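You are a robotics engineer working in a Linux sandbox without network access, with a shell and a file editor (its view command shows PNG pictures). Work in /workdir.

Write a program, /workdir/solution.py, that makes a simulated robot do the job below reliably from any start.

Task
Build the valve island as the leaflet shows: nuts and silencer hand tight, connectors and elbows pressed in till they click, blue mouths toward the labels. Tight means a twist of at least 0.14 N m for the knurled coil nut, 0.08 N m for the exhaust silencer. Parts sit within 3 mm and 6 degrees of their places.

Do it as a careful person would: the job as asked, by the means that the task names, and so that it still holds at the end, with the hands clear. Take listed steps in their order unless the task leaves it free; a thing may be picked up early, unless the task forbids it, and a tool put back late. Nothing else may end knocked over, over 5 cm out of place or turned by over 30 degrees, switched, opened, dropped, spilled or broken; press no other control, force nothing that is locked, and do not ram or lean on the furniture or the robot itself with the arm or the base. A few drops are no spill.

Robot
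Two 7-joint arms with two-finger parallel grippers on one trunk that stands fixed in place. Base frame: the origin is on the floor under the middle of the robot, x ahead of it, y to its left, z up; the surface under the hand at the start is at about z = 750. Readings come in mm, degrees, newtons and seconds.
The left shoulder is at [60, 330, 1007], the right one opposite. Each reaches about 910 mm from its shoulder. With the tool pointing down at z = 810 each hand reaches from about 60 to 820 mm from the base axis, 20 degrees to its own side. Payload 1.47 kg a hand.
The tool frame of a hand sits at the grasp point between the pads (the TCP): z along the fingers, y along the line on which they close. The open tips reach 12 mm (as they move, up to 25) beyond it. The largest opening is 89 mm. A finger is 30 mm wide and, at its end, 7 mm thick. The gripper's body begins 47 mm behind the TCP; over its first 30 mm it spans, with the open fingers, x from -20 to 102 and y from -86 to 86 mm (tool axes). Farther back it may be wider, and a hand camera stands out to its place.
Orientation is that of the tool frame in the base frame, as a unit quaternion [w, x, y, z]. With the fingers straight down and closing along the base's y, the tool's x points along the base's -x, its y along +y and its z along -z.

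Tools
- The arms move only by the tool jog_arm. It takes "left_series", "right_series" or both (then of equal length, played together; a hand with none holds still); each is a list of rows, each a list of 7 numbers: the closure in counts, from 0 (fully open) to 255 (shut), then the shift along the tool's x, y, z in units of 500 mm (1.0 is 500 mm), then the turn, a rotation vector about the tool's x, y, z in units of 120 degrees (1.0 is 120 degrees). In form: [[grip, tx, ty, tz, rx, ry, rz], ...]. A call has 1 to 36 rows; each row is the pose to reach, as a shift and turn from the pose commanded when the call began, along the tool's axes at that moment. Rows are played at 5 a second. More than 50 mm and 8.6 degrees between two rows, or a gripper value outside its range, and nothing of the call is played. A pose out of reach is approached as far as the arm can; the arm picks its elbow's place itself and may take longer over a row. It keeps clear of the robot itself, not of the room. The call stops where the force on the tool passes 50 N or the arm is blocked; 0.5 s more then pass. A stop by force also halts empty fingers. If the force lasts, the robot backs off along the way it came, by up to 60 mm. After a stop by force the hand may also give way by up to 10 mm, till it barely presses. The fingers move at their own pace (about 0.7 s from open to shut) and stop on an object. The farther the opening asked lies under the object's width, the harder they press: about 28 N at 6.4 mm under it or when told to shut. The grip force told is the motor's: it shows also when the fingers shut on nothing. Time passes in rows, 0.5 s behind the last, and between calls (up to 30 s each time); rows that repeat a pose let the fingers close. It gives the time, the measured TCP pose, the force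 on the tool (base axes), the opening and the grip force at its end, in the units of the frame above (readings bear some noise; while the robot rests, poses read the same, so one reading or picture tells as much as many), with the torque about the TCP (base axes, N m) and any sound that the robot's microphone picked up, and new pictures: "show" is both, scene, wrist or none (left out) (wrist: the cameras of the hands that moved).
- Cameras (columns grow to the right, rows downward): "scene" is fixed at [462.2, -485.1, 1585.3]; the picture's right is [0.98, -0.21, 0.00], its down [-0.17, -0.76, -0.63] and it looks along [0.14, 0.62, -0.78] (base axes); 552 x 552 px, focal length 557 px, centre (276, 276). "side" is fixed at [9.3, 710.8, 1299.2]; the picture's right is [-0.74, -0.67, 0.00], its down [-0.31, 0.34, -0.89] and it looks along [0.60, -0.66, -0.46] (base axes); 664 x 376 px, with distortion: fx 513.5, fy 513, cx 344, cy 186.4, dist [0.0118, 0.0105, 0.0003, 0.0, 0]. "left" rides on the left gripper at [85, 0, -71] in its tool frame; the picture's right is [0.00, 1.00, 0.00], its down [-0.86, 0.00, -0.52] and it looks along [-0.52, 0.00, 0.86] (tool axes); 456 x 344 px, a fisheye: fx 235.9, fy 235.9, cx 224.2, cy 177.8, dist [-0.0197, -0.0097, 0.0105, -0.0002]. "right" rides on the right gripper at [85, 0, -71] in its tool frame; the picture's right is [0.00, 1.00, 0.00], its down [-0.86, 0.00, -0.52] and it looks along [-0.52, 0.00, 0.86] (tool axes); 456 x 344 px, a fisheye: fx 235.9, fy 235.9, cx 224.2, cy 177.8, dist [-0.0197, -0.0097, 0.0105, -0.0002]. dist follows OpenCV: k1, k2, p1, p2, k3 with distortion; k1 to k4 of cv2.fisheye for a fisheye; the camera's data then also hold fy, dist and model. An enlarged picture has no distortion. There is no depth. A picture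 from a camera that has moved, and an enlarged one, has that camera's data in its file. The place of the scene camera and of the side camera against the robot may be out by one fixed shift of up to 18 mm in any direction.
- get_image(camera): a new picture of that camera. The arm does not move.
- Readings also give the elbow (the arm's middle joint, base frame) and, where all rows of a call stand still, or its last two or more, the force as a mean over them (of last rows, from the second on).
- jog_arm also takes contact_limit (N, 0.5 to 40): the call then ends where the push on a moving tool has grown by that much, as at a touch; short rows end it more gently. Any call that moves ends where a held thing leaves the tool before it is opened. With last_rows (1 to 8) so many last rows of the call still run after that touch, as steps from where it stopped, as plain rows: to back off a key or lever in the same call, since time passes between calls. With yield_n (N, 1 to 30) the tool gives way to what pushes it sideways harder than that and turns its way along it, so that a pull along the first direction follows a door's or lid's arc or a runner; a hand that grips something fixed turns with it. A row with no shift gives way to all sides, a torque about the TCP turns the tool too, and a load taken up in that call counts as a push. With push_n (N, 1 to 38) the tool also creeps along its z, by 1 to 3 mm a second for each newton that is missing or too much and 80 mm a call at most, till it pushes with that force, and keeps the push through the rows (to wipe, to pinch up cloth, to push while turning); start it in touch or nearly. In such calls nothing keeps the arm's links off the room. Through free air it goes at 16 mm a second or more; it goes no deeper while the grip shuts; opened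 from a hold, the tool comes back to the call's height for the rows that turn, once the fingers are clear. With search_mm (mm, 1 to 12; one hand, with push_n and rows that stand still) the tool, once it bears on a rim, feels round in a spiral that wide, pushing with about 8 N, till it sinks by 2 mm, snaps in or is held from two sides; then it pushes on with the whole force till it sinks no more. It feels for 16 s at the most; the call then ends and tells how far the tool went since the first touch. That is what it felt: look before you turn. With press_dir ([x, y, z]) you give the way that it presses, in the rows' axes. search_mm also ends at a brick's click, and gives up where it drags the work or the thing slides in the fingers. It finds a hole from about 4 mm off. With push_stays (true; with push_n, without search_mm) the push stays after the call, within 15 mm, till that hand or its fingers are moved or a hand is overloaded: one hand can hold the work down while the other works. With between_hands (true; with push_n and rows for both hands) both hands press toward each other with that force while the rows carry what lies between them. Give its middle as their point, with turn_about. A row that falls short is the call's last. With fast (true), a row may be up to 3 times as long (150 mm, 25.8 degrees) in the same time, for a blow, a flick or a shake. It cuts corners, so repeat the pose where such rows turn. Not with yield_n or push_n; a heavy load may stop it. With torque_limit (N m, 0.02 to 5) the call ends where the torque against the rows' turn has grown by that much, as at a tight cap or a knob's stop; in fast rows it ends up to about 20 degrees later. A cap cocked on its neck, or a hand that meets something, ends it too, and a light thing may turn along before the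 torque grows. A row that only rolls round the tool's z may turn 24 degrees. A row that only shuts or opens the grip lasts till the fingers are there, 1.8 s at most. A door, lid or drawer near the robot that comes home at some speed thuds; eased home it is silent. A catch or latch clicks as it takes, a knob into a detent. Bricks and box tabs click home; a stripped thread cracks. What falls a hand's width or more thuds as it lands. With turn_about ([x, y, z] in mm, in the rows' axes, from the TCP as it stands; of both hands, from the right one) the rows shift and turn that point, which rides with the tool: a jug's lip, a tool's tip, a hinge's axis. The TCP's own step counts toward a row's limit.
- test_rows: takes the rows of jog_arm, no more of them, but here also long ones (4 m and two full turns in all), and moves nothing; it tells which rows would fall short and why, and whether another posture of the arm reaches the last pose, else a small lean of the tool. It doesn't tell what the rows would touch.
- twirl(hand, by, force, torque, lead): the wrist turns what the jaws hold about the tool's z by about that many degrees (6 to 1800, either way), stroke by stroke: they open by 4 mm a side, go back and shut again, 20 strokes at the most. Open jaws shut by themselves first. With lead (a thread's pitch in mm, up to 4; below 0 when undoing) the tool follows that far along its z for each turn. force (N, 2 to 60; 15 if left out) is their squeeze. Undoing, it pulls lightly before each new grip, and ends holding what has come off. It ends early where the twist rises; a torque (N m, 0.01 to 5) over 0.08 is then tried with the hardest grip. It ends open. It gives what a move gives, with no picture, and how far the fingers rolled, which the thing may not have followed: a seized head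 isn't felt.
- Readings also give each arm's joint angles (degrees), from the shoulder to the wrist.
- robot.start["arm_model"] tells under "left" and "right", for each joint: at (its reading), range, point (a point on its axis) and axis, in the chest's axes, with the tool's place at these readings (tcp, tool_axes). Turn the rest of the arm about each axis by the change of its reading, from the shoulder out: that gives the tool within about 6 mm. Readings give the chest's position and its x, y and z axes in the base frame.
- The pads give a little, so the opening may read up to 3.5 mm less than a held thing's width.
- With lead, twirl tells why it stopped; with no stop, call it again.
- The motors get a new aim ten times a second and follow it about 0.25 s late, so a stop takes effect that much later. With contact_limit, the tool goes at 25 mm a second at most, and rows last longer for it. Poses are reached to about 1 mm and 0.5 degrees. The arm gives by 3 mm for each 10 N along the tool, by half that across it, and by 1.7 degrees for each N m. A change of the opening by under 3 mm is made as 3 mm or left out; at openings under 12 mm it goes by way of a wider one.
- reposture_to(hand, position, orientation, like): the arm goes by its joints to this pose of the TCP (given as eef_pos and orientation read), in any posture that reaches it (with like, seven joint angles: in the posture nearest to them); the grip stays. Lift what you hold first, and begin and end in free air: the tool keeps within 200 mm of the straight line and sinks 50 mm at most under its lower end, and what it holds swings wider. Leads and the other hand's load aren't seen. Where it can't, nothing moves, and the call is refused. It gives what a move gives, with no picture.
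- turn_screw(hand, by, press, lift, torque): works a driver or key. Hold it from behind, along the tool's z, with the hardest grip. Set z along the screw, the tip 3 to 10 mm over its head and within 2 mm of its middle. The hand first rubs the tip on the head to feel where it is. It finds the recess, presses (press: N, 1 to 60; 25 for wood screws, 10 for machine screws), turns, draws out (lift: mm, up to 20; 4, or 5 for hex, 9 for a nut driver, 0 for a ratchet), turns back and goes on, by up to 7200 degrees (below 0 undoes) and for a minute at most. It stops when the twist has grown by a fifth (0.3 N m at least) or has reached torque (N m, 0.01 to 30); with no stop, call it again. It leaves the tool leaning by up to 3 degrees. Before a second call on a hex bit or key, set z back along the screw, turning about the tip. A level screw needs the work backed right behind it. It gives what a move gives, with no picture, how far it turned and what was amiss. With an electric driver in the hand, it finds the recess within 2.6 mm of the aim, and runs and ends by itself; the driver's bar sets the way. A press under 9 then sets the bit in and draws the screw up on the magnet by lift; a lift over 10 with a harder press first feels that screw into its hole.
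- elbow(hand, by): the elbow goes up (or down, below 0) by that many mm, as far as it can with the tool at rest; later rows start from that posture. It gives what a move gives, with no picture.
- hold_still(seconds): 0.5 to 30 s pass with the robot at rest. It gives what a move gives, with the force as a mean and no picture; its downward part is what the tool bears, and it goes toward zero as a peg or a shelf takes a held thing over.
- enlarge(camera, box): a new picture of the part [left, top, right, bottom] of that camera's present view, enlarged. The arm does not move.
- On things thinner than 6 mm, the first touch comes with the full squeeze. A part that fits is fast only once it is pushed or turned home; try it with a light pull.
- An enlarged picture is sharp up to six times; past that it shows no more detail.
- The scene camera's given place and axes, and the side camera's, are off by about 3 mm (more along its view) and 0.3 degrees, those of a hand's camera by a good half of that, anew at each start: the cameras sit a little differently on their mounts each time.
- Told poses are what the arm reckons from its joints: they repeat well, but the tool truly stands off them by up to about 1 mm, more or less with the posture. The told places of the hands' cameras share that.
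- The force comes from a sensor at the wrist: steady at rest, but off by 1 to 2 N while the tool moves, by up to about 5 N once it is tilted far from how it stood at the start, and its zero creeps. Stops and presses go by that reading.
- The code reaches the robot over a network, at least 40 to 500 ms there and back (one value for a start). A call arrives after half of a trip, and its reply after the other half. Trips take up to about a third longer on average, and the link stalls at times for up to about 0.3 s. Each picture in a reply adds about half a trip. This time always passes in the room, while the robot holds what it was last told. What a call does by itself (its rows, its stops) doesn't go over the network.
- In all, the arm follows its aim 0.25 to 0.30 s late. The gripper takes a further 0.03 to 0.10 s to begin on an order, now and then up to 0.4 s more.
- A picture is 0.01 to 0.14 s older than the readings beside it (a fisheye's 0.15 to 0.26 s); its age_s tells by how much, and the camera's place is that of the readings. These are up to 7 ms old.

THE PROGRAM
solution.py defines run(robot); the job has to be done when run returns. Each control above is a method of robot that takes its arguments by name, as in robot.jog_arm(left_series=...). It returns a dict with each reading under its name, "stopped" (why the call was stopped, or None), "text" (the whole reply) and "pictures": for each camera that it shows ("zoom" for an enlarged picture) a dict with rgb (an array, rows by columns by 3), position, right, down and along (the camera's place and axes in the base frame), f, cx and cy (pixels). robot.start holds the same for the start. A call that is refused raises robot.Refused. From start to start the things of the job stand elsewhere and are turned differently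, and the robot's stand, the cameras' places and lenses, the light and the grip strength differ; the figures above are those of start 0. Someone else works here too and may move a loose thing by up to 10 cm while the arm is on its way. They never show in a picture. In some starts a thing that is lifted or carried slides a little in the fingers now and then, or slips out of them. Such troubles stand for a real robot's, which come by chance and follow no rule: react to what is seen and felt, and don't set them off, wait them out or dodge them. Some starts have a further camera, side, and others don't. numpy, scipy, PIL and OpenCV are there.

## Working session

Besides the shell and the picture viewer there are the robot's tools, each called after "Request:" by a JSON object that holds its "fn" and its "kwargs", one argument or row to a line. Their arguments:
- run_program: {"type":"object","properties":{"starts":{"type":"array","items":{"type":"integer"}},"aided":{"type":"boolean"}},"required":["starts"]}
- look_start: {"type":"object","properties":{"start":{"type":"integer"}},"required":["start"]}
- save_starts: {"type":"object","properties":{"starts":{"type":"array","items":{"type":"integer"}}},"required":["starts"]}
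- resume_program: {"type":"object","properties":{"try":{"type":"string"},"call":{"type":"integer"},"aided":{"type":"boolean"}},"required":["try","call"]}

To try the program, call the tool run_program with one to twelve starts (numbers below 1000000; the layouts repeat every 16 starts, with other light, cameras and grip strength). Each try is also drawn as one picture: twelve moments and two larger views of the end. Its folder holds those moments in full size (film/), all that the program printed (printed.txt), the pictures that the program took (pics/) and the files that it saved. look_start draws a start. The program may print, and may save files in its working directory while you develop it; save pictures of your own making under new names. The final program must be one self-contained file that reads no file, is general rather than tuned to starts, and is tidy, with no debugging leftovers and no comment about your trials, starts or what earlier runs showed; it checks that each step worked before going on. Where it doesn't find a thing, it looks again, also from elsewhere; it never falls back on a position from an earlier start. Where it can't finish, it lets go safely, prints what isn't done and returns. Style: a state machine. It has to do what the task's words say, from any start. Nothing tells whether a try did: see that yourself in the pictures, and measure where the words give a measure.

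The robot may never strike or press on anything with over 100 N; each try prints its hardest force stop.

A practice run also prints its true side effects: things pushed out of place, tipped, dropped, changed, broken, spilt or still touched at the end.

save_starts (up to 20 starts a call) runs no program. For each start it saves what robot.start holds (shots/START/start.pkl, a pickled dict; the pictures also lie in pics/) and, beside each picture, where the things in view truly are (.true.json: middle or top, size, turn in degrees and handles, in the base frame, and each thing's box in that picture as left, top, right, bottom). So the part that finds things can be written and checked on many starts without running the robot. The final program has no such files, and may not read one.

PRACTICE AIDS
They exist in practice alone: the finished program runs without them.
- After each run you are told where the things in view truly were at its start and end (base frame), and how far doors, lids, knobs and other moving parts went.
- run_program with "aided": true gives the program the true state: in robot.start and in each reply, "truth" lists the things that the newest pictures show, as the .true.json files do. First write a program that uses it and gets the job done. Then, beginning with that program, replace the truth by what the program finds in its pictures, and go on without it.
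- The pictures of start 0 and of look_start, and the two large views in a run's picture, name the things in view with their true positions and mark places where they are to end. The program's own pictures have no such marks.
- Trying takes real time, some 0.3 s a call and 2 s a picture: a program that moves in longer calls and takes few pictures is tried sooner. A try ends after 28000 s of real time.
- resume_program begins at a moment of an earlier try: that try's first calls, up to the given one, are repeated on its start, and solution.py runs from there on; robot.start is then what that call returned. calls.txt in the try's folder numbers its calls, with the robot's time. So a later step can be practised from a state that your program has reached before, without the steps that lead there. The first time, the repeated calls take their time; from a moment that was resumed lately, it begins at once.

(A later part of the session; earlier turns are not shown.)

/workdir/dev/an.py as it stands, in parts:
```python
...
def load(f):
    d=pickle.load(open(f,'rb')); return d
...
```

```bash
cd /workdir; cat dev/met.py; cat dev/an.py; cat truthlib.py; cat mont.py; cat dev/e12.py
```

```text
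"""metrology helpers (development only)"""
import sys; sys.path.insert(0,'/workdir/dev')
from an import *
from scipy.spatial import ConvexHull
from scipy.ndimage import map_coordinates
def boxv(x0,x1,y0,y1,z0,z1,b=0):
    if not b: return np.array([[x,y,z] for x in(x0,x1) for y in(y0,y1) for z in(z0,z1)],float)
    out=[]
    for k in range(3):
        lo=np.array([x0,y0,z0],float)+b; hi=np.array([x1,y1,z1],float)-b; lo[k]-=b; hi[k]+=b
        out+=[[x,y,z] for x in(lo[0],hi[0]) for y in(lo[1],hi[1]) for z in(lo[2],hi[2])]
    return np.array(out)
def rod(prof,at=(0,0,0),axis=2,n=48,ph=0):
    a=np.arange(n)*2*np.pi/n+ph
    V=np.concatenate([np.c_[r*np.cos(a),r*np.sin(a),np.full(n,h)] for r,h in prof])
    return np.roll(V,axis+1,1)+at
def T(x=0,y=0,z=0,yaw=0,R=None):
    M=np.eye(4); M[:3,3]=x,y,z; M[:3,:3]=Rot.from_euler('z',yaw,degrees=True).as_matrix()@(np.eye(3) if R is None else R); return M
def ap(M,V): return V@M[:3,:3].T+M[:3,3]
def vec2T(v):
    M=np.eye(4); M[:3,3]=v[:3]; M[:3,:3]=Rot.from_rotvec(v[3:],degrees=True).as_matrix(); return M
def camT(c):
    M=np.eye(4); R=np.c_[c['right'],c['down'],c['along']]; u,_,vt=np.linalg.svd(R); M[:3,:3]=u@vt; M[:3,3]=c['position']; return M
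def prj(c,M,V):
    q=(V-M[:3,3])@M[:3,:3]; return q[:,:2]/q[:,2:]*c['f']+[c['cx'],c['cy']]
def first(c,M,solids,uv):
    d=np.c_[(uv-[c['cx'],c['cy']])/c['f'],np.ones(len(uv))]@M[:3,:3].T; o=M[:3,3]
    best=np.full(len(uv),np.inf); idx=np.full(len(uv),-1)
    for k,(V,col) in enumerate(solids):
        E=ConvexHull(V,qhull_options='QJ').equations; nd=d@E[:,:3].T; t=-(E[:,:3]@o+E[:,3])/np.where(abs(nd)<1e-12,1e-12,nd)
        t0=np.where(nd<0,t,-np.inf).max(1); t1=np.where(nd>0,t,np.inf).min(1)
        h=(t0<t1)&(t0<best); best[h]=t0[h]; idx[h]=k
    return idx
def samples(c,M,solids,step=5):
    """(solid, vertex a, vertex b, fraction, normal)"""
    out=[]
    H,W=c['rgb'].shape[:2]
    for k,(V,col) in enumerate(solids):
        uv=prj(c,M,V); h=cv2.convexHull(uv.astype(np.float32),returnPoints=False)[:,0]; h2=np.roll(h,-1)
        L=np.linalg.norm(uv[h2]-uv[h],axis=1); cum=np.r_[0,np.cumsum(L)]; s=np.arange(step/2,cum[-1],step)
        e=np.searchsorted(cum,s)-1; f=(s-cum[e])/L[e]; a,b=h[e],h2[e]
        t=(uv[b]-uv[a])/L[e,None]; n=np.c_[t[:,1],-t[:,0]]
        p=prj(c,M,V[a]*(1-f[:,None])+V[b]*f[:,None]); n*=np.sign(((p-uv[h].mean(0))*n).sum(1))[:,None]
        i=first(c,M,solids,p-n*1.0); o=first(c,M,solids,p+n*1.5); o2=first(c,M,solids,p+n*5)
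        cols=np.array([s_[1] for s_ in solids]+['table'])
        ok=(i==k)&(cols[o]!=col)&(cols[o2]==cols[o])&(p>8).all(1)&(p<[W-8,H-8]).all(1)&(cols[o]!='x')&(col!='x')
        out+=[(k,a[j],b[j],f[j],n[j],p[j]) for j in np.flatnonzero(ok)]
    return out
def edge(c,p,n,rng):
    im=c.setdefault('sm',cv2.GaussianBlur(c['rgb'].astype(np.float32),(0,0),.8))
    s=np.arange(-rng-1,rng+1.01,.5); t=np.c_[-n[:,1],n[:,0]]
    prof=0
    for o in(-1.5,0,1.5):
        q=(p[:,None]+n[:,None]*s[None,:,None]+t[:,None]*o-PIX).astype(np.float32)
        prof=prof+cv2.remap(im,q[...,0],q[...,1],cv2.INTER_LINEAR,borderMode=cv2.BORDER_REPLICATE)/3
    g=np.linalg.norm(prof[:,2:]-prof[:,:-2],axis=2); s=s[1:-1]
    j=np.argmax((g*np.exp(-.5*(s/rng)**2))[:,1:-1],1)+1; r=np.arange(len(j))
    for _ in range(3):
        j=np.clip(j+(g[r,j+1]>g[r,j])-(g[r,j-1]>g[r,j]).astype(int),1,len(s)-2)
    a,b,d=g[r,j-1],g[r,j],g[r,j+1]
    return s[j]+.5*np.clip(.5*(a-d)/np.minimum(a-2*b+d,-1e-6),-1,1),b
PIX=0.5
def fit(views,scene,par,free,rngs=(14,8,5,3,3),prior={},show=None,quiet=False):
    """views: list of pics; scene(par,i)->(camT, solids)"""
    par=dict(par)
    for rng in rngs:
        S=[]
        for i,c in enumerate(views):
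            M,sol=scene(par,i); s=samples(c,M,sol)
            p=np.array([q[5] for q in s]); n=np.array([q[4] for q in s]); d,w=edge(c,p,n,rng)
            off=np.r_[0,np.cumsum([len(v[0]) for v in sol])]; k=np.array([q[0] for q in s])
            S.append((off[k]+np.array([q[1] for q in s]),off[k]+np.array([q[2] for q in s]),np.array([q[3] for q in s])[:,None],n,p+n*d[:,None],np.minimum(w/8,1)))
        def res(x):
            pp={**par,**dict(zip(free,x))}; out=[]
            for i,(c,(a,b,f,n,q,w)) in enumerate(zip(views,S)):
                M,sol=scene(pp,i); V=np.concatenate([v[0] for v in sol])
                out.append(((prj(c,M,V[a]*(1-f)+V[b]*f)-q)*n).sum(1)*w)
            out.append(np.array([(pp[k]-m)/s for k,(m,s) in prior.items()]))
            return np.concatenate(out)
        r=least_squares(res,[par[k] for k in free],loss='cauchy',f_scale=max(.7,rng/5),max_nfev=12,diff_step=None)
        par.update(zip(free,r.x))
    if not quiet: print('median |res| px',np.median(abs(r.fun)).round(2),'n',len(r.fun)); print({k:round(float(par[k]),2) for k in free})
    if show:
        sys.path.insert(0,'/workdir'); from mont import mont
        ims=[]
        for i,c in enumerate(views):
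            im=c['rgb'][...,::-1].copy(); M,sol=scene(par,i)
            for q in samples(c,M,sol,3): cv2.circle(im,tuple(((q[5]-PIX)*16).round().astype(int)),8,(255,0,255),-1,cv2.LINE_AA,4)
            ims.append(im)
        mont(ims,show,4 if len(ims)>6 else 3)
    return par
import pickle,numpy as np,cv2,glob,sys
from scipy.spatial.transform import Rotation as Rot
from scipy.optimize import least_squares
np.set_printoptions(precision=2,suppress=True,linewidth=170)
def load(f):
    d=pickle.load(open(f,'rb')); return d
def ray(c,u,v):
    d=c['along']+c['right']*(u-c['cx'])/c['f']+c['down']*(v-c['cy'])/c['f']; return d/np.linalg.norm(d)
def onz(c,u,v,z):
    d=ray(c,u,v); return c['position']+d*(z-c['position'][2])/d[2]
def tri(obs):
    A=np.zeros((3,3));b=np.zeros(3)
    for c,u,v in obs:
        d=ray(c,u,v); M=np.eye(3)-np.outer(d,d); A+=M; b+=M@c['position']
    X=np.linalg.solve(A,b)
    return X,[round(float(np.linalg.norm(np.cross(X-c['position'],ray(c,u,v)))),2) for c,u,v in obs]
import json
def things(s):
    names={}
    for c in ['scene','left','right','side']:
        try: t=json.load(open(f'/workdir/shots/{s}/pics/000_{c}.true.json'))
        except: continue
        for x in t['things']: names[tuple(x['centre'])]=x
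    return list(names.values())
import sys,cv2,numpy as np
def mont(files,out,cols=2,size=None):
    ims=[cv2.imread(f) if isinstance(f,str) else f for f in files]
    if size: ims=[cv2.resize(i,None,fx=size/i.shape[1],fy=size/i.shape[1],interpolation=cv2.INTER_AREA if size<i.shape[1] else cv2.INTER_CUBIC) for i in ims]
    h=max(i.shape[0] for i in ims); w=max(i.shape[1] for i in ims)
    rows=(len(ims)+cols-1)//cols
    M=np.zeros((rows*h,cols*w,3),np.uint8)
    for k,i in enumerate(ims):
        r,c=divmod(k,cols); M[r*h:r*h+i.shape[0],c*w:c*w+i.shape[1]]=i
    cv2.imwrite(out,M)
if __name__=='__main__':
    mont(sys.argv[4:],sys.argv[1],int(sys.argv[2]),int(sys.argv[3]) or None)
def roll(a,deg,step=23.9,label='roll',**k):
    n=int(np.ceil(abs(deg)/step)); rows=[[a.g,0,0,0,0,0,deg*i/n/120] for i in range(1,n+1)]
    a.cmd=a.cmd@Rz(deg); r=a.r.jog_arm(left_series=np.array(rows,float).tolist(),**k); a.last.update(r)
    if r['stopped']: a.cmd=a.meas()
    t=[t for t in r['truth'] if 'nut' in t['name'] and t['centre'][2]>800]
    print(label,deg,step,k,'tool yaw %.1f'%np.degrees(np.arctan2(a.meas()[1,0],a.meas()[0,0])),'nut',t[0]['yaw'] if t else None,'M',r['left_wrist_torque'][2],'w',r['left_gripper_width'],(r['stopped'] or '')[:30],r.get('heard',''))
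    return r
def run(robot):
    a=A(robot,'left',g=counts(31))
    roll(a,-290); a.up(-3.5); a.grip(0,hold=2); a.img('x')
    for i in range(16): roll(a,2)
    for step in (1,4,12,23.9):
        for tq in (.16,.2,.25,.3):
            if a.last['left_joint angles'][6]<-100: a.grip(30); roll(a,-240); a.grip(0,hold=2)
            r=roll(a,min(60,step*12),step,torque_limit=tq)
            if not r['stopped']: break
    a.grip(30); a.up(-0); roll(a,-100); a.grip(0,hold=2)
    for tq in (.05,.08,.12,.16,.2): roll(a,-6,1,torque_limit=tq)
```

View /workdir/start0/pics/000_scene.png

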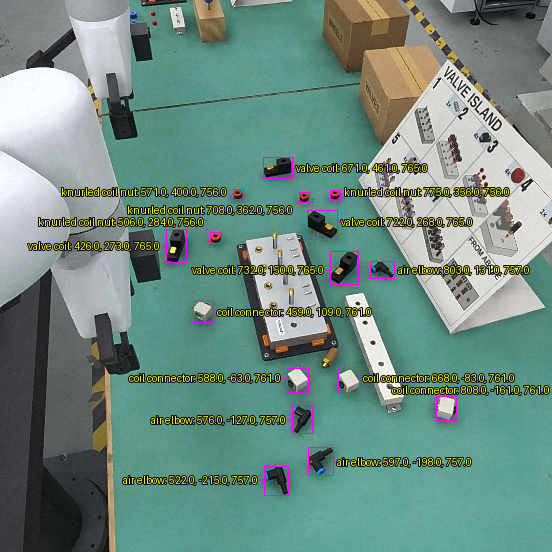

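```bash
cd /workdir; ls runs/004*/ runs/005*/ runs/007*/ | head -120; cat dev/m5.py | head -60; python3 - <<'E'
import pickle
s=pickle.load(open('shots/6/start.pkl','rb'))
print({k:(v if k not in('pictures','text') else '...') for k,v in s.items()})
print({k:(v if k!='rgb' else v.shape) for k,v in s['pictures']['left'].items()})
E
```

```text
runs/004_start6/:
calls.txt
coil_0.pkl
coil_0.png
coil_180.pkl
coil_180.png
coil_270.pkl
coil_270.png
coil_90.pkl
coil_90.png
conn_0.pkl
conn_0.png
conn_180.pkl
conn_180.png
conn_270.pkl
conn_270.png
conn_90.pkl
conn_90.png
elbow_0.pkl
elbow_0.png
elbow_180.pkl
elbow_180.png
elbow_270.pkl
elbow_270.png
elbow_90.pkl
elbow_90.png
film
film.png
manA_0.pkl
manA_0.png
manA_180.pkl
manA_180.png
manA_270.pkl
manA_270.png
manA_90.pkl
manA_90.png
manB_0.pkl
manB_0.png
manB_180.pkl
manB_180.png
manB_270.pkl
manB_270.png
manB_90.pkl
manB_90.png
nut_0.pkl
nut_0.png
nut_180.pkl
nut_180.png
nut_270.pkl
nut_270.png
nut_90.pkl
nut_90.png
pics
printed.txt
solution.py

runs/005_start6/:
calls.txt
coil_top.pkl
coil_top.png
conn_top.pkl
conn_top.png
elbow_top.pkl
elbow_top.png
film
film.png
gripW_143.pkl
gripW_143.png
gripW_53.pkl
gripW_53.png
grip_143_0.pkl
grip_143_0.png
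grip_143_170.pkl
grip_143_170.png
grip_143_255.pkl
grip_143_255.png
grip_53_0.pkl
grip_53_0.png
grip_53_170.pkl
grip_53_170.png
grip_53_255.pkl
grip_53_255.png
manA_top.pkl
manA_top.png
manB_top.pkl
manB_top.png
nut_top.pkl
nut_top.png
pics
printed.txt
sil_0.pkl
sil_0.png
sil_160.pkl
sil_160.png
sil_90.pkl
sil_90.png
solution.py
stripA_0.pkl
stripA_0.png
stripA_180.pkl
stripA_180.png
stripA_90.pkl
stripA_90.png
stripB_0.pkl
stripB_0.png
stripB_180.pkl
stripB_180.png
stripB_90.pkl
stripB_90.png

runs/007_start6/:
calls.txt
film
film.png
gs_-90_0.pkl
gs_-90_0.png
gs_-90_190.pkl
gs_-90_190.png
gs_0_0.pkl
gs_0_0.png
from met import *
def tool(s,h):
    q=s[h+'_orientation']; M=np.eye(4); M[:3,:3]=Rot.from_quat([*q[1:],q[0]]).as_matrix(); M[:3,3]=s[h+'_eef_pos']; return M
def rel(s,c,h):
    M=np.linalg.inv(tool(s,h))@camT(c); return np.r_[M[:3,3],M[:3,2]*100,M[:3,0]*100]
for run in('004','005'):
  for h in('left','right'):
    A=[rel(d['state'],d['pic'],h) for d in map(load,glob.glob(f'/workdir/runs/{run}_start6/*.pkl')) if d['hand']==h]
    if A: print(run,h,len(A),np.mean(A,0),np.std(A,0))
for h in('left','right'):
    A=[]
    for s in range(36):
        d=load(f'/workdir/shots/{s}/start.pkl'); A.append(rel(d,d['pictures'][h],h))
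    print(h,np.mean(A,0),np.std(A,0)); print(np.array(A)[:8])
{'stopped': None, 'text': '...', 'time': 0.0, 'left_eef_pos': [381.2, 262.8, 1086.9], 'left_orientation': [0.001, 0.002, 1.0, 0.001], 'left_force': [0.0, 0.0, 0.0], 'left_wrist_torque': [0.0, 0.0, 0.0], 'left_gripper_width': 88.9, 'left_gripper_force': 0.0, 'left_joint angles': [50.5, -34.0, -27.5, 123.9, -15.1, 87.1, -152.3], 'left_elbow': [-0.9, 442.0, 1276.0], 'right_eef_pos': [391.0, -26.3, 1082.4], 'right_orientation': [0.0, 0.0, 1.0, 0.001], 'right_force': [0.0, 0.0, 0.0], 'right_wrist_torque': [0.0, 0.0, 0.0], 'right_gripper_width': 88.9, 'right_gripper_force': 0.2, 'right_joint angles': [38.4, -5.8, 3.9, 104.4, 0.4, 81.3, -137.8], 'right_elbow': [75.0, -313.1, 1303.9], 'chest position': [-0.0, 0.1, 1007.2], 'chest axes': [[1.0, -0.0004, 0.0], [0.0004, 1.0, 0.0], [0.0, 0.0, 1.0]], 'pictures': '...', 'arm_model': {'left': {'at': [50.53, -34.05, -27.54, 123.89, -15.11, 87.13, -152.25], 'range': [[-175.0, 175.0], [-116.0, 118.0], [-175.0, 175.0], [-3.0, 181.0], [-175.0, 175.0], [-95.0, 178.0], [-175.0, 175.0]], 'point': [[60.0, 330.0, 0.0], [60.0, 330.0, 0.0], [-44.3, 456.6, 242.8], [-1.0, 442.3, 268.8], [313.9, 298.1, 326.5], [313.9, 298.1, 326.5], [381.2, 262.6, 229.5]], 'axis': [[0.0, 0.0, -1.0], [0.7719, 0.6357, 0.0], [0.3559, -0.4322, -0.8286], [0.4409, 0.8594, -0.2589], [-0.8825, 0.4677, 0.0498], [0.4684, 0.8835, 0.0015], [-0.0009, -0.0012, 1.0]], 'slides': [False, False, False, False, False, False, False], 'tcp': [381.3, 262.8, 79.7], 'tool_axes': [[-1.0, 0.0032, -0.0009], [0.0032, 1.0, 0.0012], [0.0009, 0.0012, -1.0]]}, 'right': {'at': [38.4, -5.8, 3.89, 104.42, 0.43, 81.29, -137.81], 'range': [[-175.0, 175.0], [-116.0, 118.0], [-175.0, 175.0], [-3.0, 181.0], [-175.0, 175.0], [-95.0, 178.0], [-175.0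, 175.0]], 'point': [[60.0, -330.0, 0.0], [60.0, -330.0, 0.0], [36.8, -348.4, 291.5], [75.4, -313.2, 296.8], [334.5, -77.5, 322.0], [334.5, -77.5, 322.0], [390.8, -26.4, 225.1]], 'axis': [[0.0, 0.0, 1.0], [-0.6212, 0.7837, 0.0], [-0.0792, -0.0628, 0.9949], [-0.6726, 0.74, -0.0069], [0.7323, 0.6642, -0.1501], [-0.6718, 0.7408, 0.0005], [0.0006, 0.0013, -1.0]], 'slides': [False, False, False, False, False, False, False], 'tcp': [390.9, -26.2, 75.3], 'tool_axes': [[-1.0, -0.0002, -0.0006], [-0.0002, 1.0, 0.0013], [0.0006, 0.0013, -1.0]]}}}
{'position': array([ 296.5,  263.4, 1157.2]), 'right': array([0.0051, 1.    , 0.0013]), 'down': array([ 0.8549, -0.005 ,  0.5188]), 'along': array([ 0.5188, -0.0015, -0.8549]), 'f': 235.9, 'cx': 224.2, 'cy': 177.8, 'fy': 235.9, 'dist': array([-0.0197, -0.0097,  0.0105, -0.0002]), 'model': 'fisheye', 'age_s': 0.205, 'rgb': (344, 456, 3)}
```

```bash
cd /workdir; R=runs/004_start6; python3 mont.py tmp/m.png 4 380 $R/coil_0.png $R/conn_90.png $R/elbow_0.png $R/nut_0.png $R/manA_0.png $R/manB_180.png runs/005_start6/sil_0.png runs/005_start6/stripB_0.png $(ls runs/010_start6/coil_*.png | head -2) $(ls runs/016*/c*.png | head -2); ls runs/010_start6/*.png runs/016*/*.png runs/017*/*.png runs/018*/*.png runs/019*/*.png | tr '\n' ' '
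```

```text
runs/010_start6/coil_done.png runs/010_start6/coil_held.png runs/010_start6/coil_on.png runs/010_start6/coil_over.png runs/010_start6/film.png runs/010_start6/nut_held.png runs/010_start6/nut_on.png runs/010_start6/nut_over.png runs/010_start6/nut_twirled.png runs/016_start6/c2.png runs/016_start6/c3.png runs/016_start6/c4.png runs/016_start6/c5.png runs/016_start6/c6.png runs/016_start6/c7.png runs/016_start6/c8.png runs/016_start6/c9.png runs/016_start6/e0.png runs/016_start6/e1.png runs/016_start6/e2.png runs/016_start6/e3.png runs/016_start6/e4.png runs/016_start6/e5.png runs/016_start6/e6.png runs/016_start6/film.png runs/017_start6/c2.png runs/017_start6/c3.png runs/017_start6/c5.png runs/017_start6/c6.png runs/017_start6/c7.png runs/017_start6/c8.png runs/017_start6/c9.png runs/017_start6/e0.png runs/017_start6/e1.png runs/017_start6/e2.png runs/017_start6/e3.png runs/017_start6/e4.png runs/017_start6/e5.png runs/017_start6/e6.png runs/017_start6/film.png runs/018_start6/e0.png runs/018_start6/e1.png runs/018_start6/e2.png runs/018_start6/e3.png runs/018_start6/e4.png runs/018_start6/film.png runs/018_start6/s0.png runs/018_start6/s1.png runs/018_start6/s2.png runs/018_start6/s3.png runs/018_start6/s4.png runs/018_start6/s5.png runs/018_start6/s6.png runs/019_start6/film.png runs/019_start6/s0.png runs/019_start6/s1.png runs/019_start6/s2.png runs/019_start6/s3.png runs/019_start6/s4.png runs/019_start6/s5.png 
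```

View /workdir/tmp/m.png

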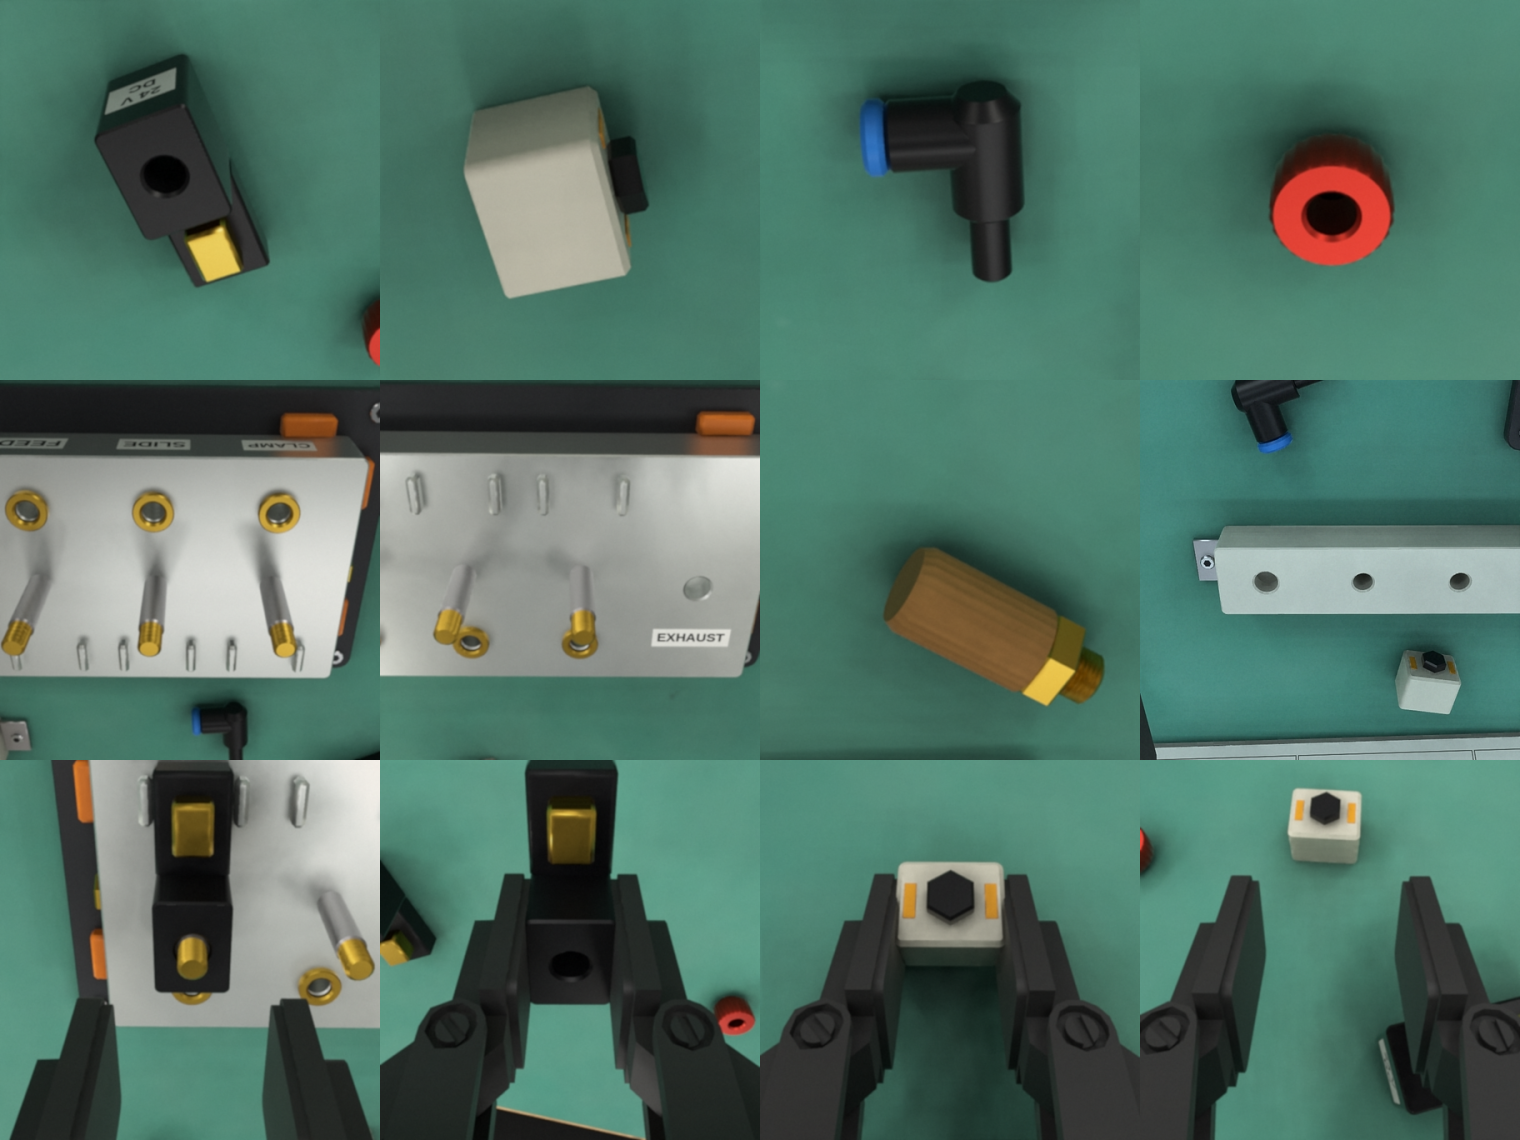

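```bash
cd /workdir; df -h . | tail -1; du -sh runs; ls runs/010_start6/pics | head; cat runs/010_start6/pics/*zoom.json | head -c 900; echo; head -c 1500 runs/010_start6/calls.txt; echo; sed -n 1,25p runs/010_start6/printed.txt | cut -c1-260; cat dev/m3.py | head -70
```

```text
/dev/vda        252G  1.8G   80G   3% /
254M	runs
000_left.json
000_left.png
000_right.json
000_right.png
000_scene.json
000_scene.png
000_side.json
000_side.png
008_zoom.json
008_zoom.png
{"position": [562.4, 348.5, 914.9], "right": [0.3823, -0.924, 0.0008], "down": [-0.7912, -0.3269, 0.5168], "along": [-0.4773, -0.1982, -0.8562], "f": 522.0, "cx": 229.8, "cy": 89.4, "age_s": 0.181}{"position": [648.2, 161.4, 929.0], "right": [-0.0021, -1.0, 0.0013], "down": [-0.8549, 0.0024, 0.5188], "along": [-0.5188, 0.0, -0.8549], "f": 522.0, "cx": 229.8, "cy": 89.4, "age_s": 0.192}{"position": [648.2, 161.7, 887.7], "right": [-0.0018, -1.0, 0.0014], "down": [-0.8556, 0.0022, 0.5177], "along": [-0.5177, -0.0002, -0.8556], "f": 522.0, "cx": 229.8, "cy": 89.4, "age_s": 0.21}{"position": [648.0, 161.7, 948.1], "right": [-0.0018, -1.0, 0.002], "down": [-0.8558, 0.0025, 0.5173], "along": [-0.5173, -0.0008, -0.8558], "f": 685.3, "cx": 231.9, "cy": 222.2, "age_s": 0.19}{"position": [485.1, 180.7, 906.7], "right": [-0.0016, -1.0, 0.0017], "down": [-0.8556, 0.0022, 0.5177], "along": [-0.5177, 
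1 6.3 s reposture_to
2 10.6 s reposture_to
3 11.8 s jog_arm
4 13.2 s jog_arm
5 14.4 s jog_arm
6 14.5 s enlarge
7 15.6 s jog_arm
8 17.7 s reposture_to
9 19.5 s jog_arm
10 19.6 s enlarge
11 23.4 s jog_arm
12 24.5 s hold_still
13 24.6 s enlarge
14 25.9 s jog_arm
15 27.1 s jog_arm
16 27.2 s enlarge
17 28.3 s jog_arm
18 29.8 s reposture_to
19 31.0 s jog_arm
20 32.3 s jog_arm
21 33.5 s jog_arm
22 33.6 s enlarge
23 34.7 s jog_arm
24 36.3 s reposture_to
25 37.3 s jog_arm
26 37.4 s enlarge
27 39.6 s jog_arm
28 40.8 s hold_still
29 40.9 s enlarge
30 80.2 s twirl
31 80.3 s enlarge

go         t6.3 p[ 300.3 -450.   999.8] e[ 0.3  0.  -0.2][ 0.   -0.11  0.  ] F[0.0, 0.1, 0.4] M[-0.01, -0.01, 0.0] w88.9/0.1 J[-39, -43, 10, 147, 7, 76, 146]  
go         t10.6 p[484.4 315.8 855.2] e[0.2  0.3  0.28][ 0.   -0.   -0.11] F[0.1, -0.1, -0.1] M[0.01, 0.0, -0.01] w88.9/0.0 J[19, 1, -17, 136, 0, 43, 24]  
line       t11.8 p[483.5 315.6 785. ] e[-0.7   0.1   0.08][ 0. -0. -0.] F[0.0, -0.1, -0.1] M[0.0, 0.01, 0.0] w39.9/0.1 J[18, 11, -16, 138, 6, 31, 20]  ["left joints allow a turn about the tool's z of: [200.0, -190.0]"]
grip       t13.2 p[483.6 315.6 785.2] e[-0.6   0.1   0.28][-0.09 -0.13 -0.11] F[-0.1, 0.0, 0.4] M[-0.03, -0.05, 0.0] w22.0/28.4 J[18, 11, -16, 138, 6, 31, 20]  ["left joints allow a turn about the tool's z of: [200.0, -190.0]"]
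line       t14.4 p[483.6 315.7 844.6] e[-0.6   0.2  -0.32][ 0. -0. -0.] F[0.1, -0.1, -0.8] M[0.0, 0.02, 0.0] w22.0/28.1 J[18, 2, -16, 136, 1, 41, 24]  ["left joints allow a turn about the tool's z of: [200.0, -150.0]"]
line       t15.6 p[483.9 315.3 885.1] e[-0.3  -0.2   0.18][ 0. -0. -0.] F[0.2, 0.2, -0.9] M[-0.04, 0.04, 0.0] w22.0/28.1 J[18, -2, -16, 134, -1, 48, 25]  ["left joints allow a turn about the tool's z of: [200.0, -150.0]"]
go         t17.7 p[562.6 162.4 874.4] e[-0.1   1.1  -0.52][-0.11  0.23  0.1 ] F[-0.1, 0.0, -1.2] M[0.0, 0.0, 0.0] w22.0/28.1 J[18, 17, 0, 111, 0, 52, 18]  
line       t19.5 p[562.6 161.1 858.9] e[-0.1  -0.2  -0.02][-0.11  0.11  0.1 ] F[0.0, 0.1, -0.7] M[-0.02, -0.01, 0.0] w22.0/28.0 J[18, 19, 0, 112, 0, 50, 18]  ["left joints allow a turn about the tool's z of: [230.0, -190.0]"]
line       t23.4 p[563.  161.3 817.4] e[0.3  0.   3.48][-0.11  0.11  0.1 ] F[-0.3, 0.3, 0.2] M[-0.03, -0.01, 0.0] w22.0/27.8 J[18, 23, 0, 113, 0, 44, 18] stopped in row 16 (left hand): the force on the tool changed by as much as was asked; the commanded pose n
hold_still t24.5 p[563.  161.2 817.4] e[ 0.  -0.1  0. ][-0.  0.  0.] F[-0.4, 0.2, 0.3] M[-0.02, -0.03, 0.01] w22.0/28.2 J[18, 23, 0, 113, 0, 44, 19]  
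grip       t25.9 p[563.  161.2 817.3] e[ 0.  -0.1 -0.1][-0.  0.  0.] F[0.1, -0.1, 0.0] M[0.01, 0.02, 0.0] w31.8/0.1 J[18, 23, 0, 113, 0, 44, 19]  ["left joints allow a turn about the tool's z of: [230.0, -190.0]"]
line       t27.1 p[562.8 161.  877.8] e[-0.2 -0.3  0.4][-0.   -0.11  0.  ] F[0.2, 0.1, -0.2] M[-0.02, 0.05, 0.0] w31.8/0.1 J[18, 17, 1, 111, 0, 52, 19]  ["left joints allow a turn about the tool's z of: [200.0, -160.0]"]
line       t28.3 p[562.8 161.4 897.3] e[-0.2  0.1 -0.1][-0.  0.  0.] F[0.1, 0.0, -0.1] M[0.0, 0.01, 0.01] w31.8/0.1 J[18, 16, 1, 109, 0, 55, 18]  ["left joints allow a turn about the tool's z of: [200.0, -160.0]"]
go         t29.8 p[399.9 180.7 846.6] e[0.   0.2  0.16][-0.11 -0.    0.  ] F[-0.3, -0.1, 0.2] M[0.01, -0.04, 0.0] w31.8/0.1 J[20, -7, 3, 147, 1, 40, 23]  
line       t31.0 p[399.7 180.5 776.3] e[-0.2   0.   -0.14][-0.11  0.11  0.  ] F[-0.1, 0.0, -0.3] M[0.0, -0.01, -0.01] w36.0/0.0 J[20, 4, 4, 149, 0, 26, 24]  ["left joints allow a turn about the tool's z of: [200.0, -150.0]"]
grip       t32.3 p[399.6 180.4 776.3] e[-0.3  -0.1  -0.14][-0.11  0.11  0.  ] F[-0.1, -0.1, -0.3] M[0.01, -0.02, -0.01] w20.6/27.6 J[20, 4, 4, 150, 0, 26, 24]  ["left joints allow a turn about the tool's z of: [200.0, -150.0]"]
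line       t33.5 p[399.4 180.3 836.1] e[-0.5  -0.2  -0.34][-0.11  0.11  0.  ] F[-0.1, 0.0, -0.4] M[-0.01, -0.01, 0.0] w20.6/28.4 J[20, -6, 4, 148, 1, 38, 23]  ["left joints allow a turn about the tool's z of: [200.0, -150.0]"]
line       t34.7 p[399.9 179.9 876.7] e[ 0.   -0.6   0.26][-0.11  0.11  0.  ] F[-0.1, 0.0, -0.4] M[0.0, -0.01, 0.0] w20.6/27.7 J[20, -11, 4, 145, 1, 46, 23]  ["left joints allow a turn about the tool's z of: [200.0, -160.0]"]
go         t36.3 p[563.2 161.1 876.7] e[ 0.5  -0.2   0.26][-0.11  0.    0.1 ] F[-0.3, -0.1, -0.3] M[0.0, -0.04, 0.0] w20.6/27.5 J[17, 17, 2, 111, 0, 52, 19]  
line       t37.3 p[563.1 161.2 850.9] e[ 0.4  -0.1   0.46][-0.11  0.11  0.1 ] F[-0.1, 0.1, -0.5] M[-0.02, -0.02, 0.0] w20.6/27.6 J[17, 19, 2, 112, -1, 49, 19]  ["left joints allow a turn about the tool's z of: [230.0, -190.0]"]
line       t39.6 p[562.8 161.3 843.9] e[0.1  0.   7.46][-0.11  0.11  0.1 ] F[0.1, -0.3, 0.1] M[0.04, 0.0, -0.01] w20.6/28.0 J[17, 20, 2, 112, -1, 48, 19] stopped in row 8 (left hand): the force on the tool changed by as much as was asked; the commanded pose no
hold_still t40.8 p[562.8 161.3 843.9] e[0. 0. 0.][-0.  0.  0.] F[0.0, -0.2, 0.0] M[0.05, -0.02, -0.01] w20.6/27.9 J[17, 20, 2, 112, -1, 48, 19]  
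twirl      t80.2 p[561.6 160.7 842.3] e[-1.2 -0.6 -1.6][ -0.54  -0.18 179.88] F[0.0, 0.1, -0.2] M[-0.01, 0.0, 0.0] w31.5/0.0 J[-13, 24, 35, 113, -18, 49, -149]  ['fingers rolled: 720.0', 'strokes: 5']
from met import *
def tool(d):
    s=d['state']; q=s['right_orientation']; M=np.eye(4); M[:3,:3]=Rot.from_quat([*q[1:],q[0]]).as_matrix(); M[:3,3]=s['right_eef_pos']; return M
def pts(n,axis,L):
    d=load(f'/workdir/runs/007_start6/{n}.pkl'); c=d['pic']; Mi=np.linalg.inv(tool(d)); o=ap(Mi,c['position'])
    for name,u,v,val in L:
        r=Mi[:3,:3]@ray(c,u*456/640,v*456/640); val=val*np.sign(o[axis]); print(n,name,o+r*(val-o[axis])/r[axis])
pts('gs_0_190',1,[('tipL',881-640,109,17.5),('tipR',1046-640,109,17.5),('padend',881-640,316,17.5),('ribL',922-640,140,23),('ribR',1005-640,140,23),('knuckL',889-640,400,26),('bodyL',803-640,500,45),('bodyR',1085-640,500,45),('bodytop',950-640,480,30)])
pts('gw_0',1,[('cam1',1425-1280,243,16),('cam2',1458-1280,222,16),('cam3',1484-1280,240,16),('cam4',1462-1280,272,16),('strut',1540-1280,310,6),('box1',1650-1280,247,20),('box2',1691-1280,250,20),('box3',1691-1280,308,20),('fl1',1540-1280,372,0),('fl2',1659-1280,372,0),('fl3',1659-1280,410,0),('w',1415-1280,480,0)])
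pts('gs_-90_190',0,[('tip out',869-640,759-640,16),('tip in',895-640,759-640,16),('pad',905-640,766-640,15),('rib',836-640,815-640,8.5),('rib R',1087-640,817-640,8.5),('tip outR',1056-640,759-640,16),('joint',818-640,990-640,15),('joint top',846-640,962-640,15),('outer',653-640,1100-640,8),('outer2',690-640,1200-640,8),('body',697-640,1200-640,20),('body top',800-640,1122-640,18)])
pts('gs_-90_0',0,[('tip out',57,823-640,16),('pad',98,832-640,15),('rib',31,878-640,8.5),('tipR',587,827-640,16)])
pts('gw_-90',0,[('cam',1570-1280,866-640,90),('cam',1631-1280,866-640,90),('body',1515-1280,850-640,15),('body',1527-1280,985-640,10),('knob',1515-1280,1015-640,0)])
```

```bash
cd /workdir; cat dev/m1.py dev/m2.py | cut -c1-240 | head -90; cat dev/m4.py | cut -c1-240 | head -50
```

```text
from met import *
P=lambda n,r='004':load(f'/workdir/runs/{r}_start6/{n}.pkl')
D=[P(f'man{k}_{y}') for k in 'AB' for y in (0,90,180,270)]+[P('manA_top','005'),P('manB_top','005')]
V=[d['pic'] for d in D]
par=dict(x=562.8,y=161.4,z=780,yaw=-90,pitch=45,ry=-32.5,rr=7.3,rh=2.5,sh=39.5,sr=4,st=30,ex=181.4,ey=-7,er=5,x0=-30,x1=207,y0=-50,y1=50,**{f'c{k}':0 for k in range(6)})
for i in range(len(V)):
    for k in range(6): par[f'v{i}_{k}']=0
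def scene(p,i):
    M=camT(V[i])@vec2T([p[f'c{k}']+p[f'v{i}_{k}'] for k in range(6)]); B=T(p['x'],p['y'],p['z'],p['yaw'])
    S=[(boxv(p['x0'],p['x1'],p['y0'],p['y1'],-.3,0),'alu'),(rod([(p['er'],0),(p['er'],.01)],(p['ex'],p['ey'],0),n=24),'hole')]
    for k in range(4):
        S+=[(rod([(p['rr'],0),(p['rr'],p['rh']-.3),(p['rr']-.3,p['rh'])],(k*p['pitch'],p['ry'],0),n=24),'brass'),(rod([(p['sr'],p['st']),(p['sr'],p['sh']-.8),(p['sr']-.8,p['sh'])],(k*p['pitch'],0,0),n=24),'brass'),(rod([(4.3,0),(4.3,p['st']
    return M,[(ap(B,v),c) for v,c in S]
free=[k for k in par if k[0]!='v']
par=fit(V,scene,par,free,rngs=(8,5,3),prior={'c2':(0,.5)})
prior={k:(0,.15 if int(k[-1])<3 else .03) for k in par if k[0]=='v'}
par=fit(V,scene,par,list(par),rngs=(3,3),prior=prior,show='/workdir/tmp/a.png')
from met import *
P=lambda n,r='004':load(f'/workdir/runs/{r}_start6/{n}.pkl')['pic']
def views(k): return [P(f'{k}_{y}') for y in (0,90,180,270)]+[P(f'{k}_top','005')]
def run(V,par,model,name,R=None,fix=(),rngs=(20,14,8,5,3)):
    par={**par,**{f'v{i}_{k}':0 for i in range(len(V)) for k in range(3)}}
    def scene(p,i):
        M=camT(V[i])@vec2T([-.1+p[f'v{i}_0'],.5+p[f'v{i}_1'],p[f'v{i}_2'],.1,.15,-.5]); B=T(p['x'],p['y'],p['z'],p['yaw'],R)
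        return M,[(ap(B,v),c) for v,c in model(p)]
    prior={k:(0,.1) for k in par if k[0]=='v'}
    par=fit(V,scene,par,[k for k in('x','y','z','yaw') if k not in fix]+list(prior),rngs=rngs[:3],prior=prior,quiet=True)
    return fit(V,scene,par,[k for k in par if k not in fix],rngs=rngs[1:],prior=prior,show=f'/workdir/tmp/{name}.png')
def coil(p):
    return [(boxv(-p['w'],p['w'],p['y0'],p['y1'],0,p['h'],.8),'k'),(boxv(-p['w'],p['w'],p['y1'],p['y2'],0,p['h2'],.8),'k'),(boxv(-p['pw'],p['pw'],p['p0'],p['p1'],p['h2'],p['ph'],.6),'y'),(rod([(p['r'],p['h']),(p['r'],p['h']+.01)],n=24),'hol
    (boxv(-p['lw'],p['lw'],p['y0']-.05,p['y0'],p['l0'],p['l1']),'w')]
w=sys.argv[1:]
if 'coil' in w: run(views('coil'),dict(x=497-15*np.sin(np.radians(67)),y=321-15*np.cos(np.radians(67)),z=750,yaw=-67,w=11,y0=-15,y1=15,y2=45,h=30,h2=11,pw=5,p0=24,p1=38,ph=21,r=5,lw=9,l0=9,l1=22),coil,'coil')
def nut(p): return [(rod([(p['r'],0),(p['r'],p['h']-.5),(p['r']-.5,p['h'])]),'r'),(rod([(p['r2'],p['h']),(p['r2'],p['h']+.01)],n=24),'hole')]
if 'nut' in w: run(views('nut'),dict(x=399,y=180,z=750,yaw=0,r=10.5,h=13,r2=5),nut,'nut',fix=('yaw',))
Rl=Rot.from_euler('y',90,degrees=True).as_matrix()
def conn(p): return [(boxv(-p['w'],p['w'],-p['l'],p['l'],0,p['h'],1.2),'w'),(rod([(p['r'],p['h']),(p['r'],p['h2'])],n=6,ph=np.radians(p['ph'])),'k')]
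if 'conn' in w: run(views('conn'),dict(x=405+13,y=82-2.5,z=761,yaw=168,w=11,l=13.5,h=23,r=6,h2=27,ph=0),conn,'conn',R=Rl)
def elbow(p): return [(rod([(p['rs']-.8,0),(p['rs'],.8),(p['rs'],p['hs'])]),'k'),(rod([(p['rb'],p['hs']),(p['rb'],p['h']-2.5),(p['rt'],p['h'])]),'k'),
  (rod([(p['ra'],p['b1']),(p['ra'],0)],(0,0,p['ha']),axis=1),'k'),(rod([(p['rc']-.8,p['b0']),(p['rc'],p['b0']+1),(p['rc'],p['b1']-1),(p['rc']-.8,p['b1'])],(0,0,p['ha']),axis=1),'b')]
if 'elbow' in w: run(views('elbow'),dict(x=694,y=156,z=757,yaw=4,rs=4,hs=16,rb=6.5,h=40,rt=4.5,ra=6.5,ha=31,b0=-22.5,b1=-18.5,rc=7),elbow,'elbow',R=Rl.T)
def sil(p): return [(rod([(p['rs']-.8,0),(p['rs'],.8),(p['rs'],p['hs'])]),'t'),(rod([(p['rh'],p['hs']),(p['rh'],p['hh'])],n=6,ph=np.radians(p['ph'])),'t'),(rod([(p['rb'],p['hh']),(p['rb'],p['h']-2),(p['rt'],p['h'])]),'t')]
if 'sil' in w: run([P(f'sil_{y}','005') for y in (0,90,160)],dict(x=764.3,y=165,z=758,yaw=58,rs=5,hs=7,rh=9,hh=12,rb=8,h=39,rt=6.5,ph=30),sil,'sil',R=Rl.T)
from met import *
P=lambda n,r='005':load(f'/workdir/runs/{r}_start6/{n}.pkl')['pic']
V=[P('stripA_0'),P('stripB_0'),P('stripA_90'),P('stripB_90')]
par=dict(x=681,y=8,z=775,yaw=-90,pitch=41.5,big=166,r=4.8,rb=6,x0=-21,x1=186,w=16.5,h=25,**{f'c{k}':0 for k in range(6)})
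def scene(p,i):
    M=camT(V[i])@vec2T([p[f'c{k}'] for k in range(6)]); B=T(p['x'],p['y'],p['z'],p['yaw'])
    S=[(boxv(p['x0'],p['x1'],-p['w'],p['w'],-p['h'],0,1),'w'),(rod([(p['rb'],0),(p['rb'],.01)],(p['big'],0,0),n=24),'hole')]
    S+=[(rod([(p['r'],0),(p['r'],.01)],(k*p['pitch'],0,0),n=24),'hole') for k in range(4)]
    return M,[(ap(B,v),c) for v,c in S]
par=fit(V,scene,par,[k for k in par if k not in('c2',)],rngs=(10,8,5,3,3),prior={'c1':(0,.5)},show='/workdir/tmp/a.png')
c=P('stripB_0')
print('leaflet foot',onz(c,0,885-456,750),onz(c,450,872-456,750))
c=P('manA_0','004'); print('base plate',onz(c,300,5,756),onz(c,420,343,756), 'clamp',onz(c,337,42,756),onz(c,404,68,768))
c=P('manA_270','004'); print('base plate',onz(c,1388-1368,20,756),onz(c,1807-1368,20,756),'clamps',onz(c,1410-1368,57,768),onz(c,1416-1368,118,768),onz(c,1458-1368,2,768),onz(c,1526-1368,25,768),onz(c,1788-1368,60,768))
c=P('manB_270','004'); print('base plate',onz(c,1441-1368,840-456,756),onz(c,1753-1368,840-456,756))
c=P('stripA_0'); print('base corner',onz(c,1024-912,500-456,756),onz(c,1100-912,540-456,756))
c=P('manB_top'); print('base',onz(c,200,460-456,750),onz(c,200,508-456,756))
c=P('manA_top'); print('base screw',onz(c,439,489-456,756))
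```

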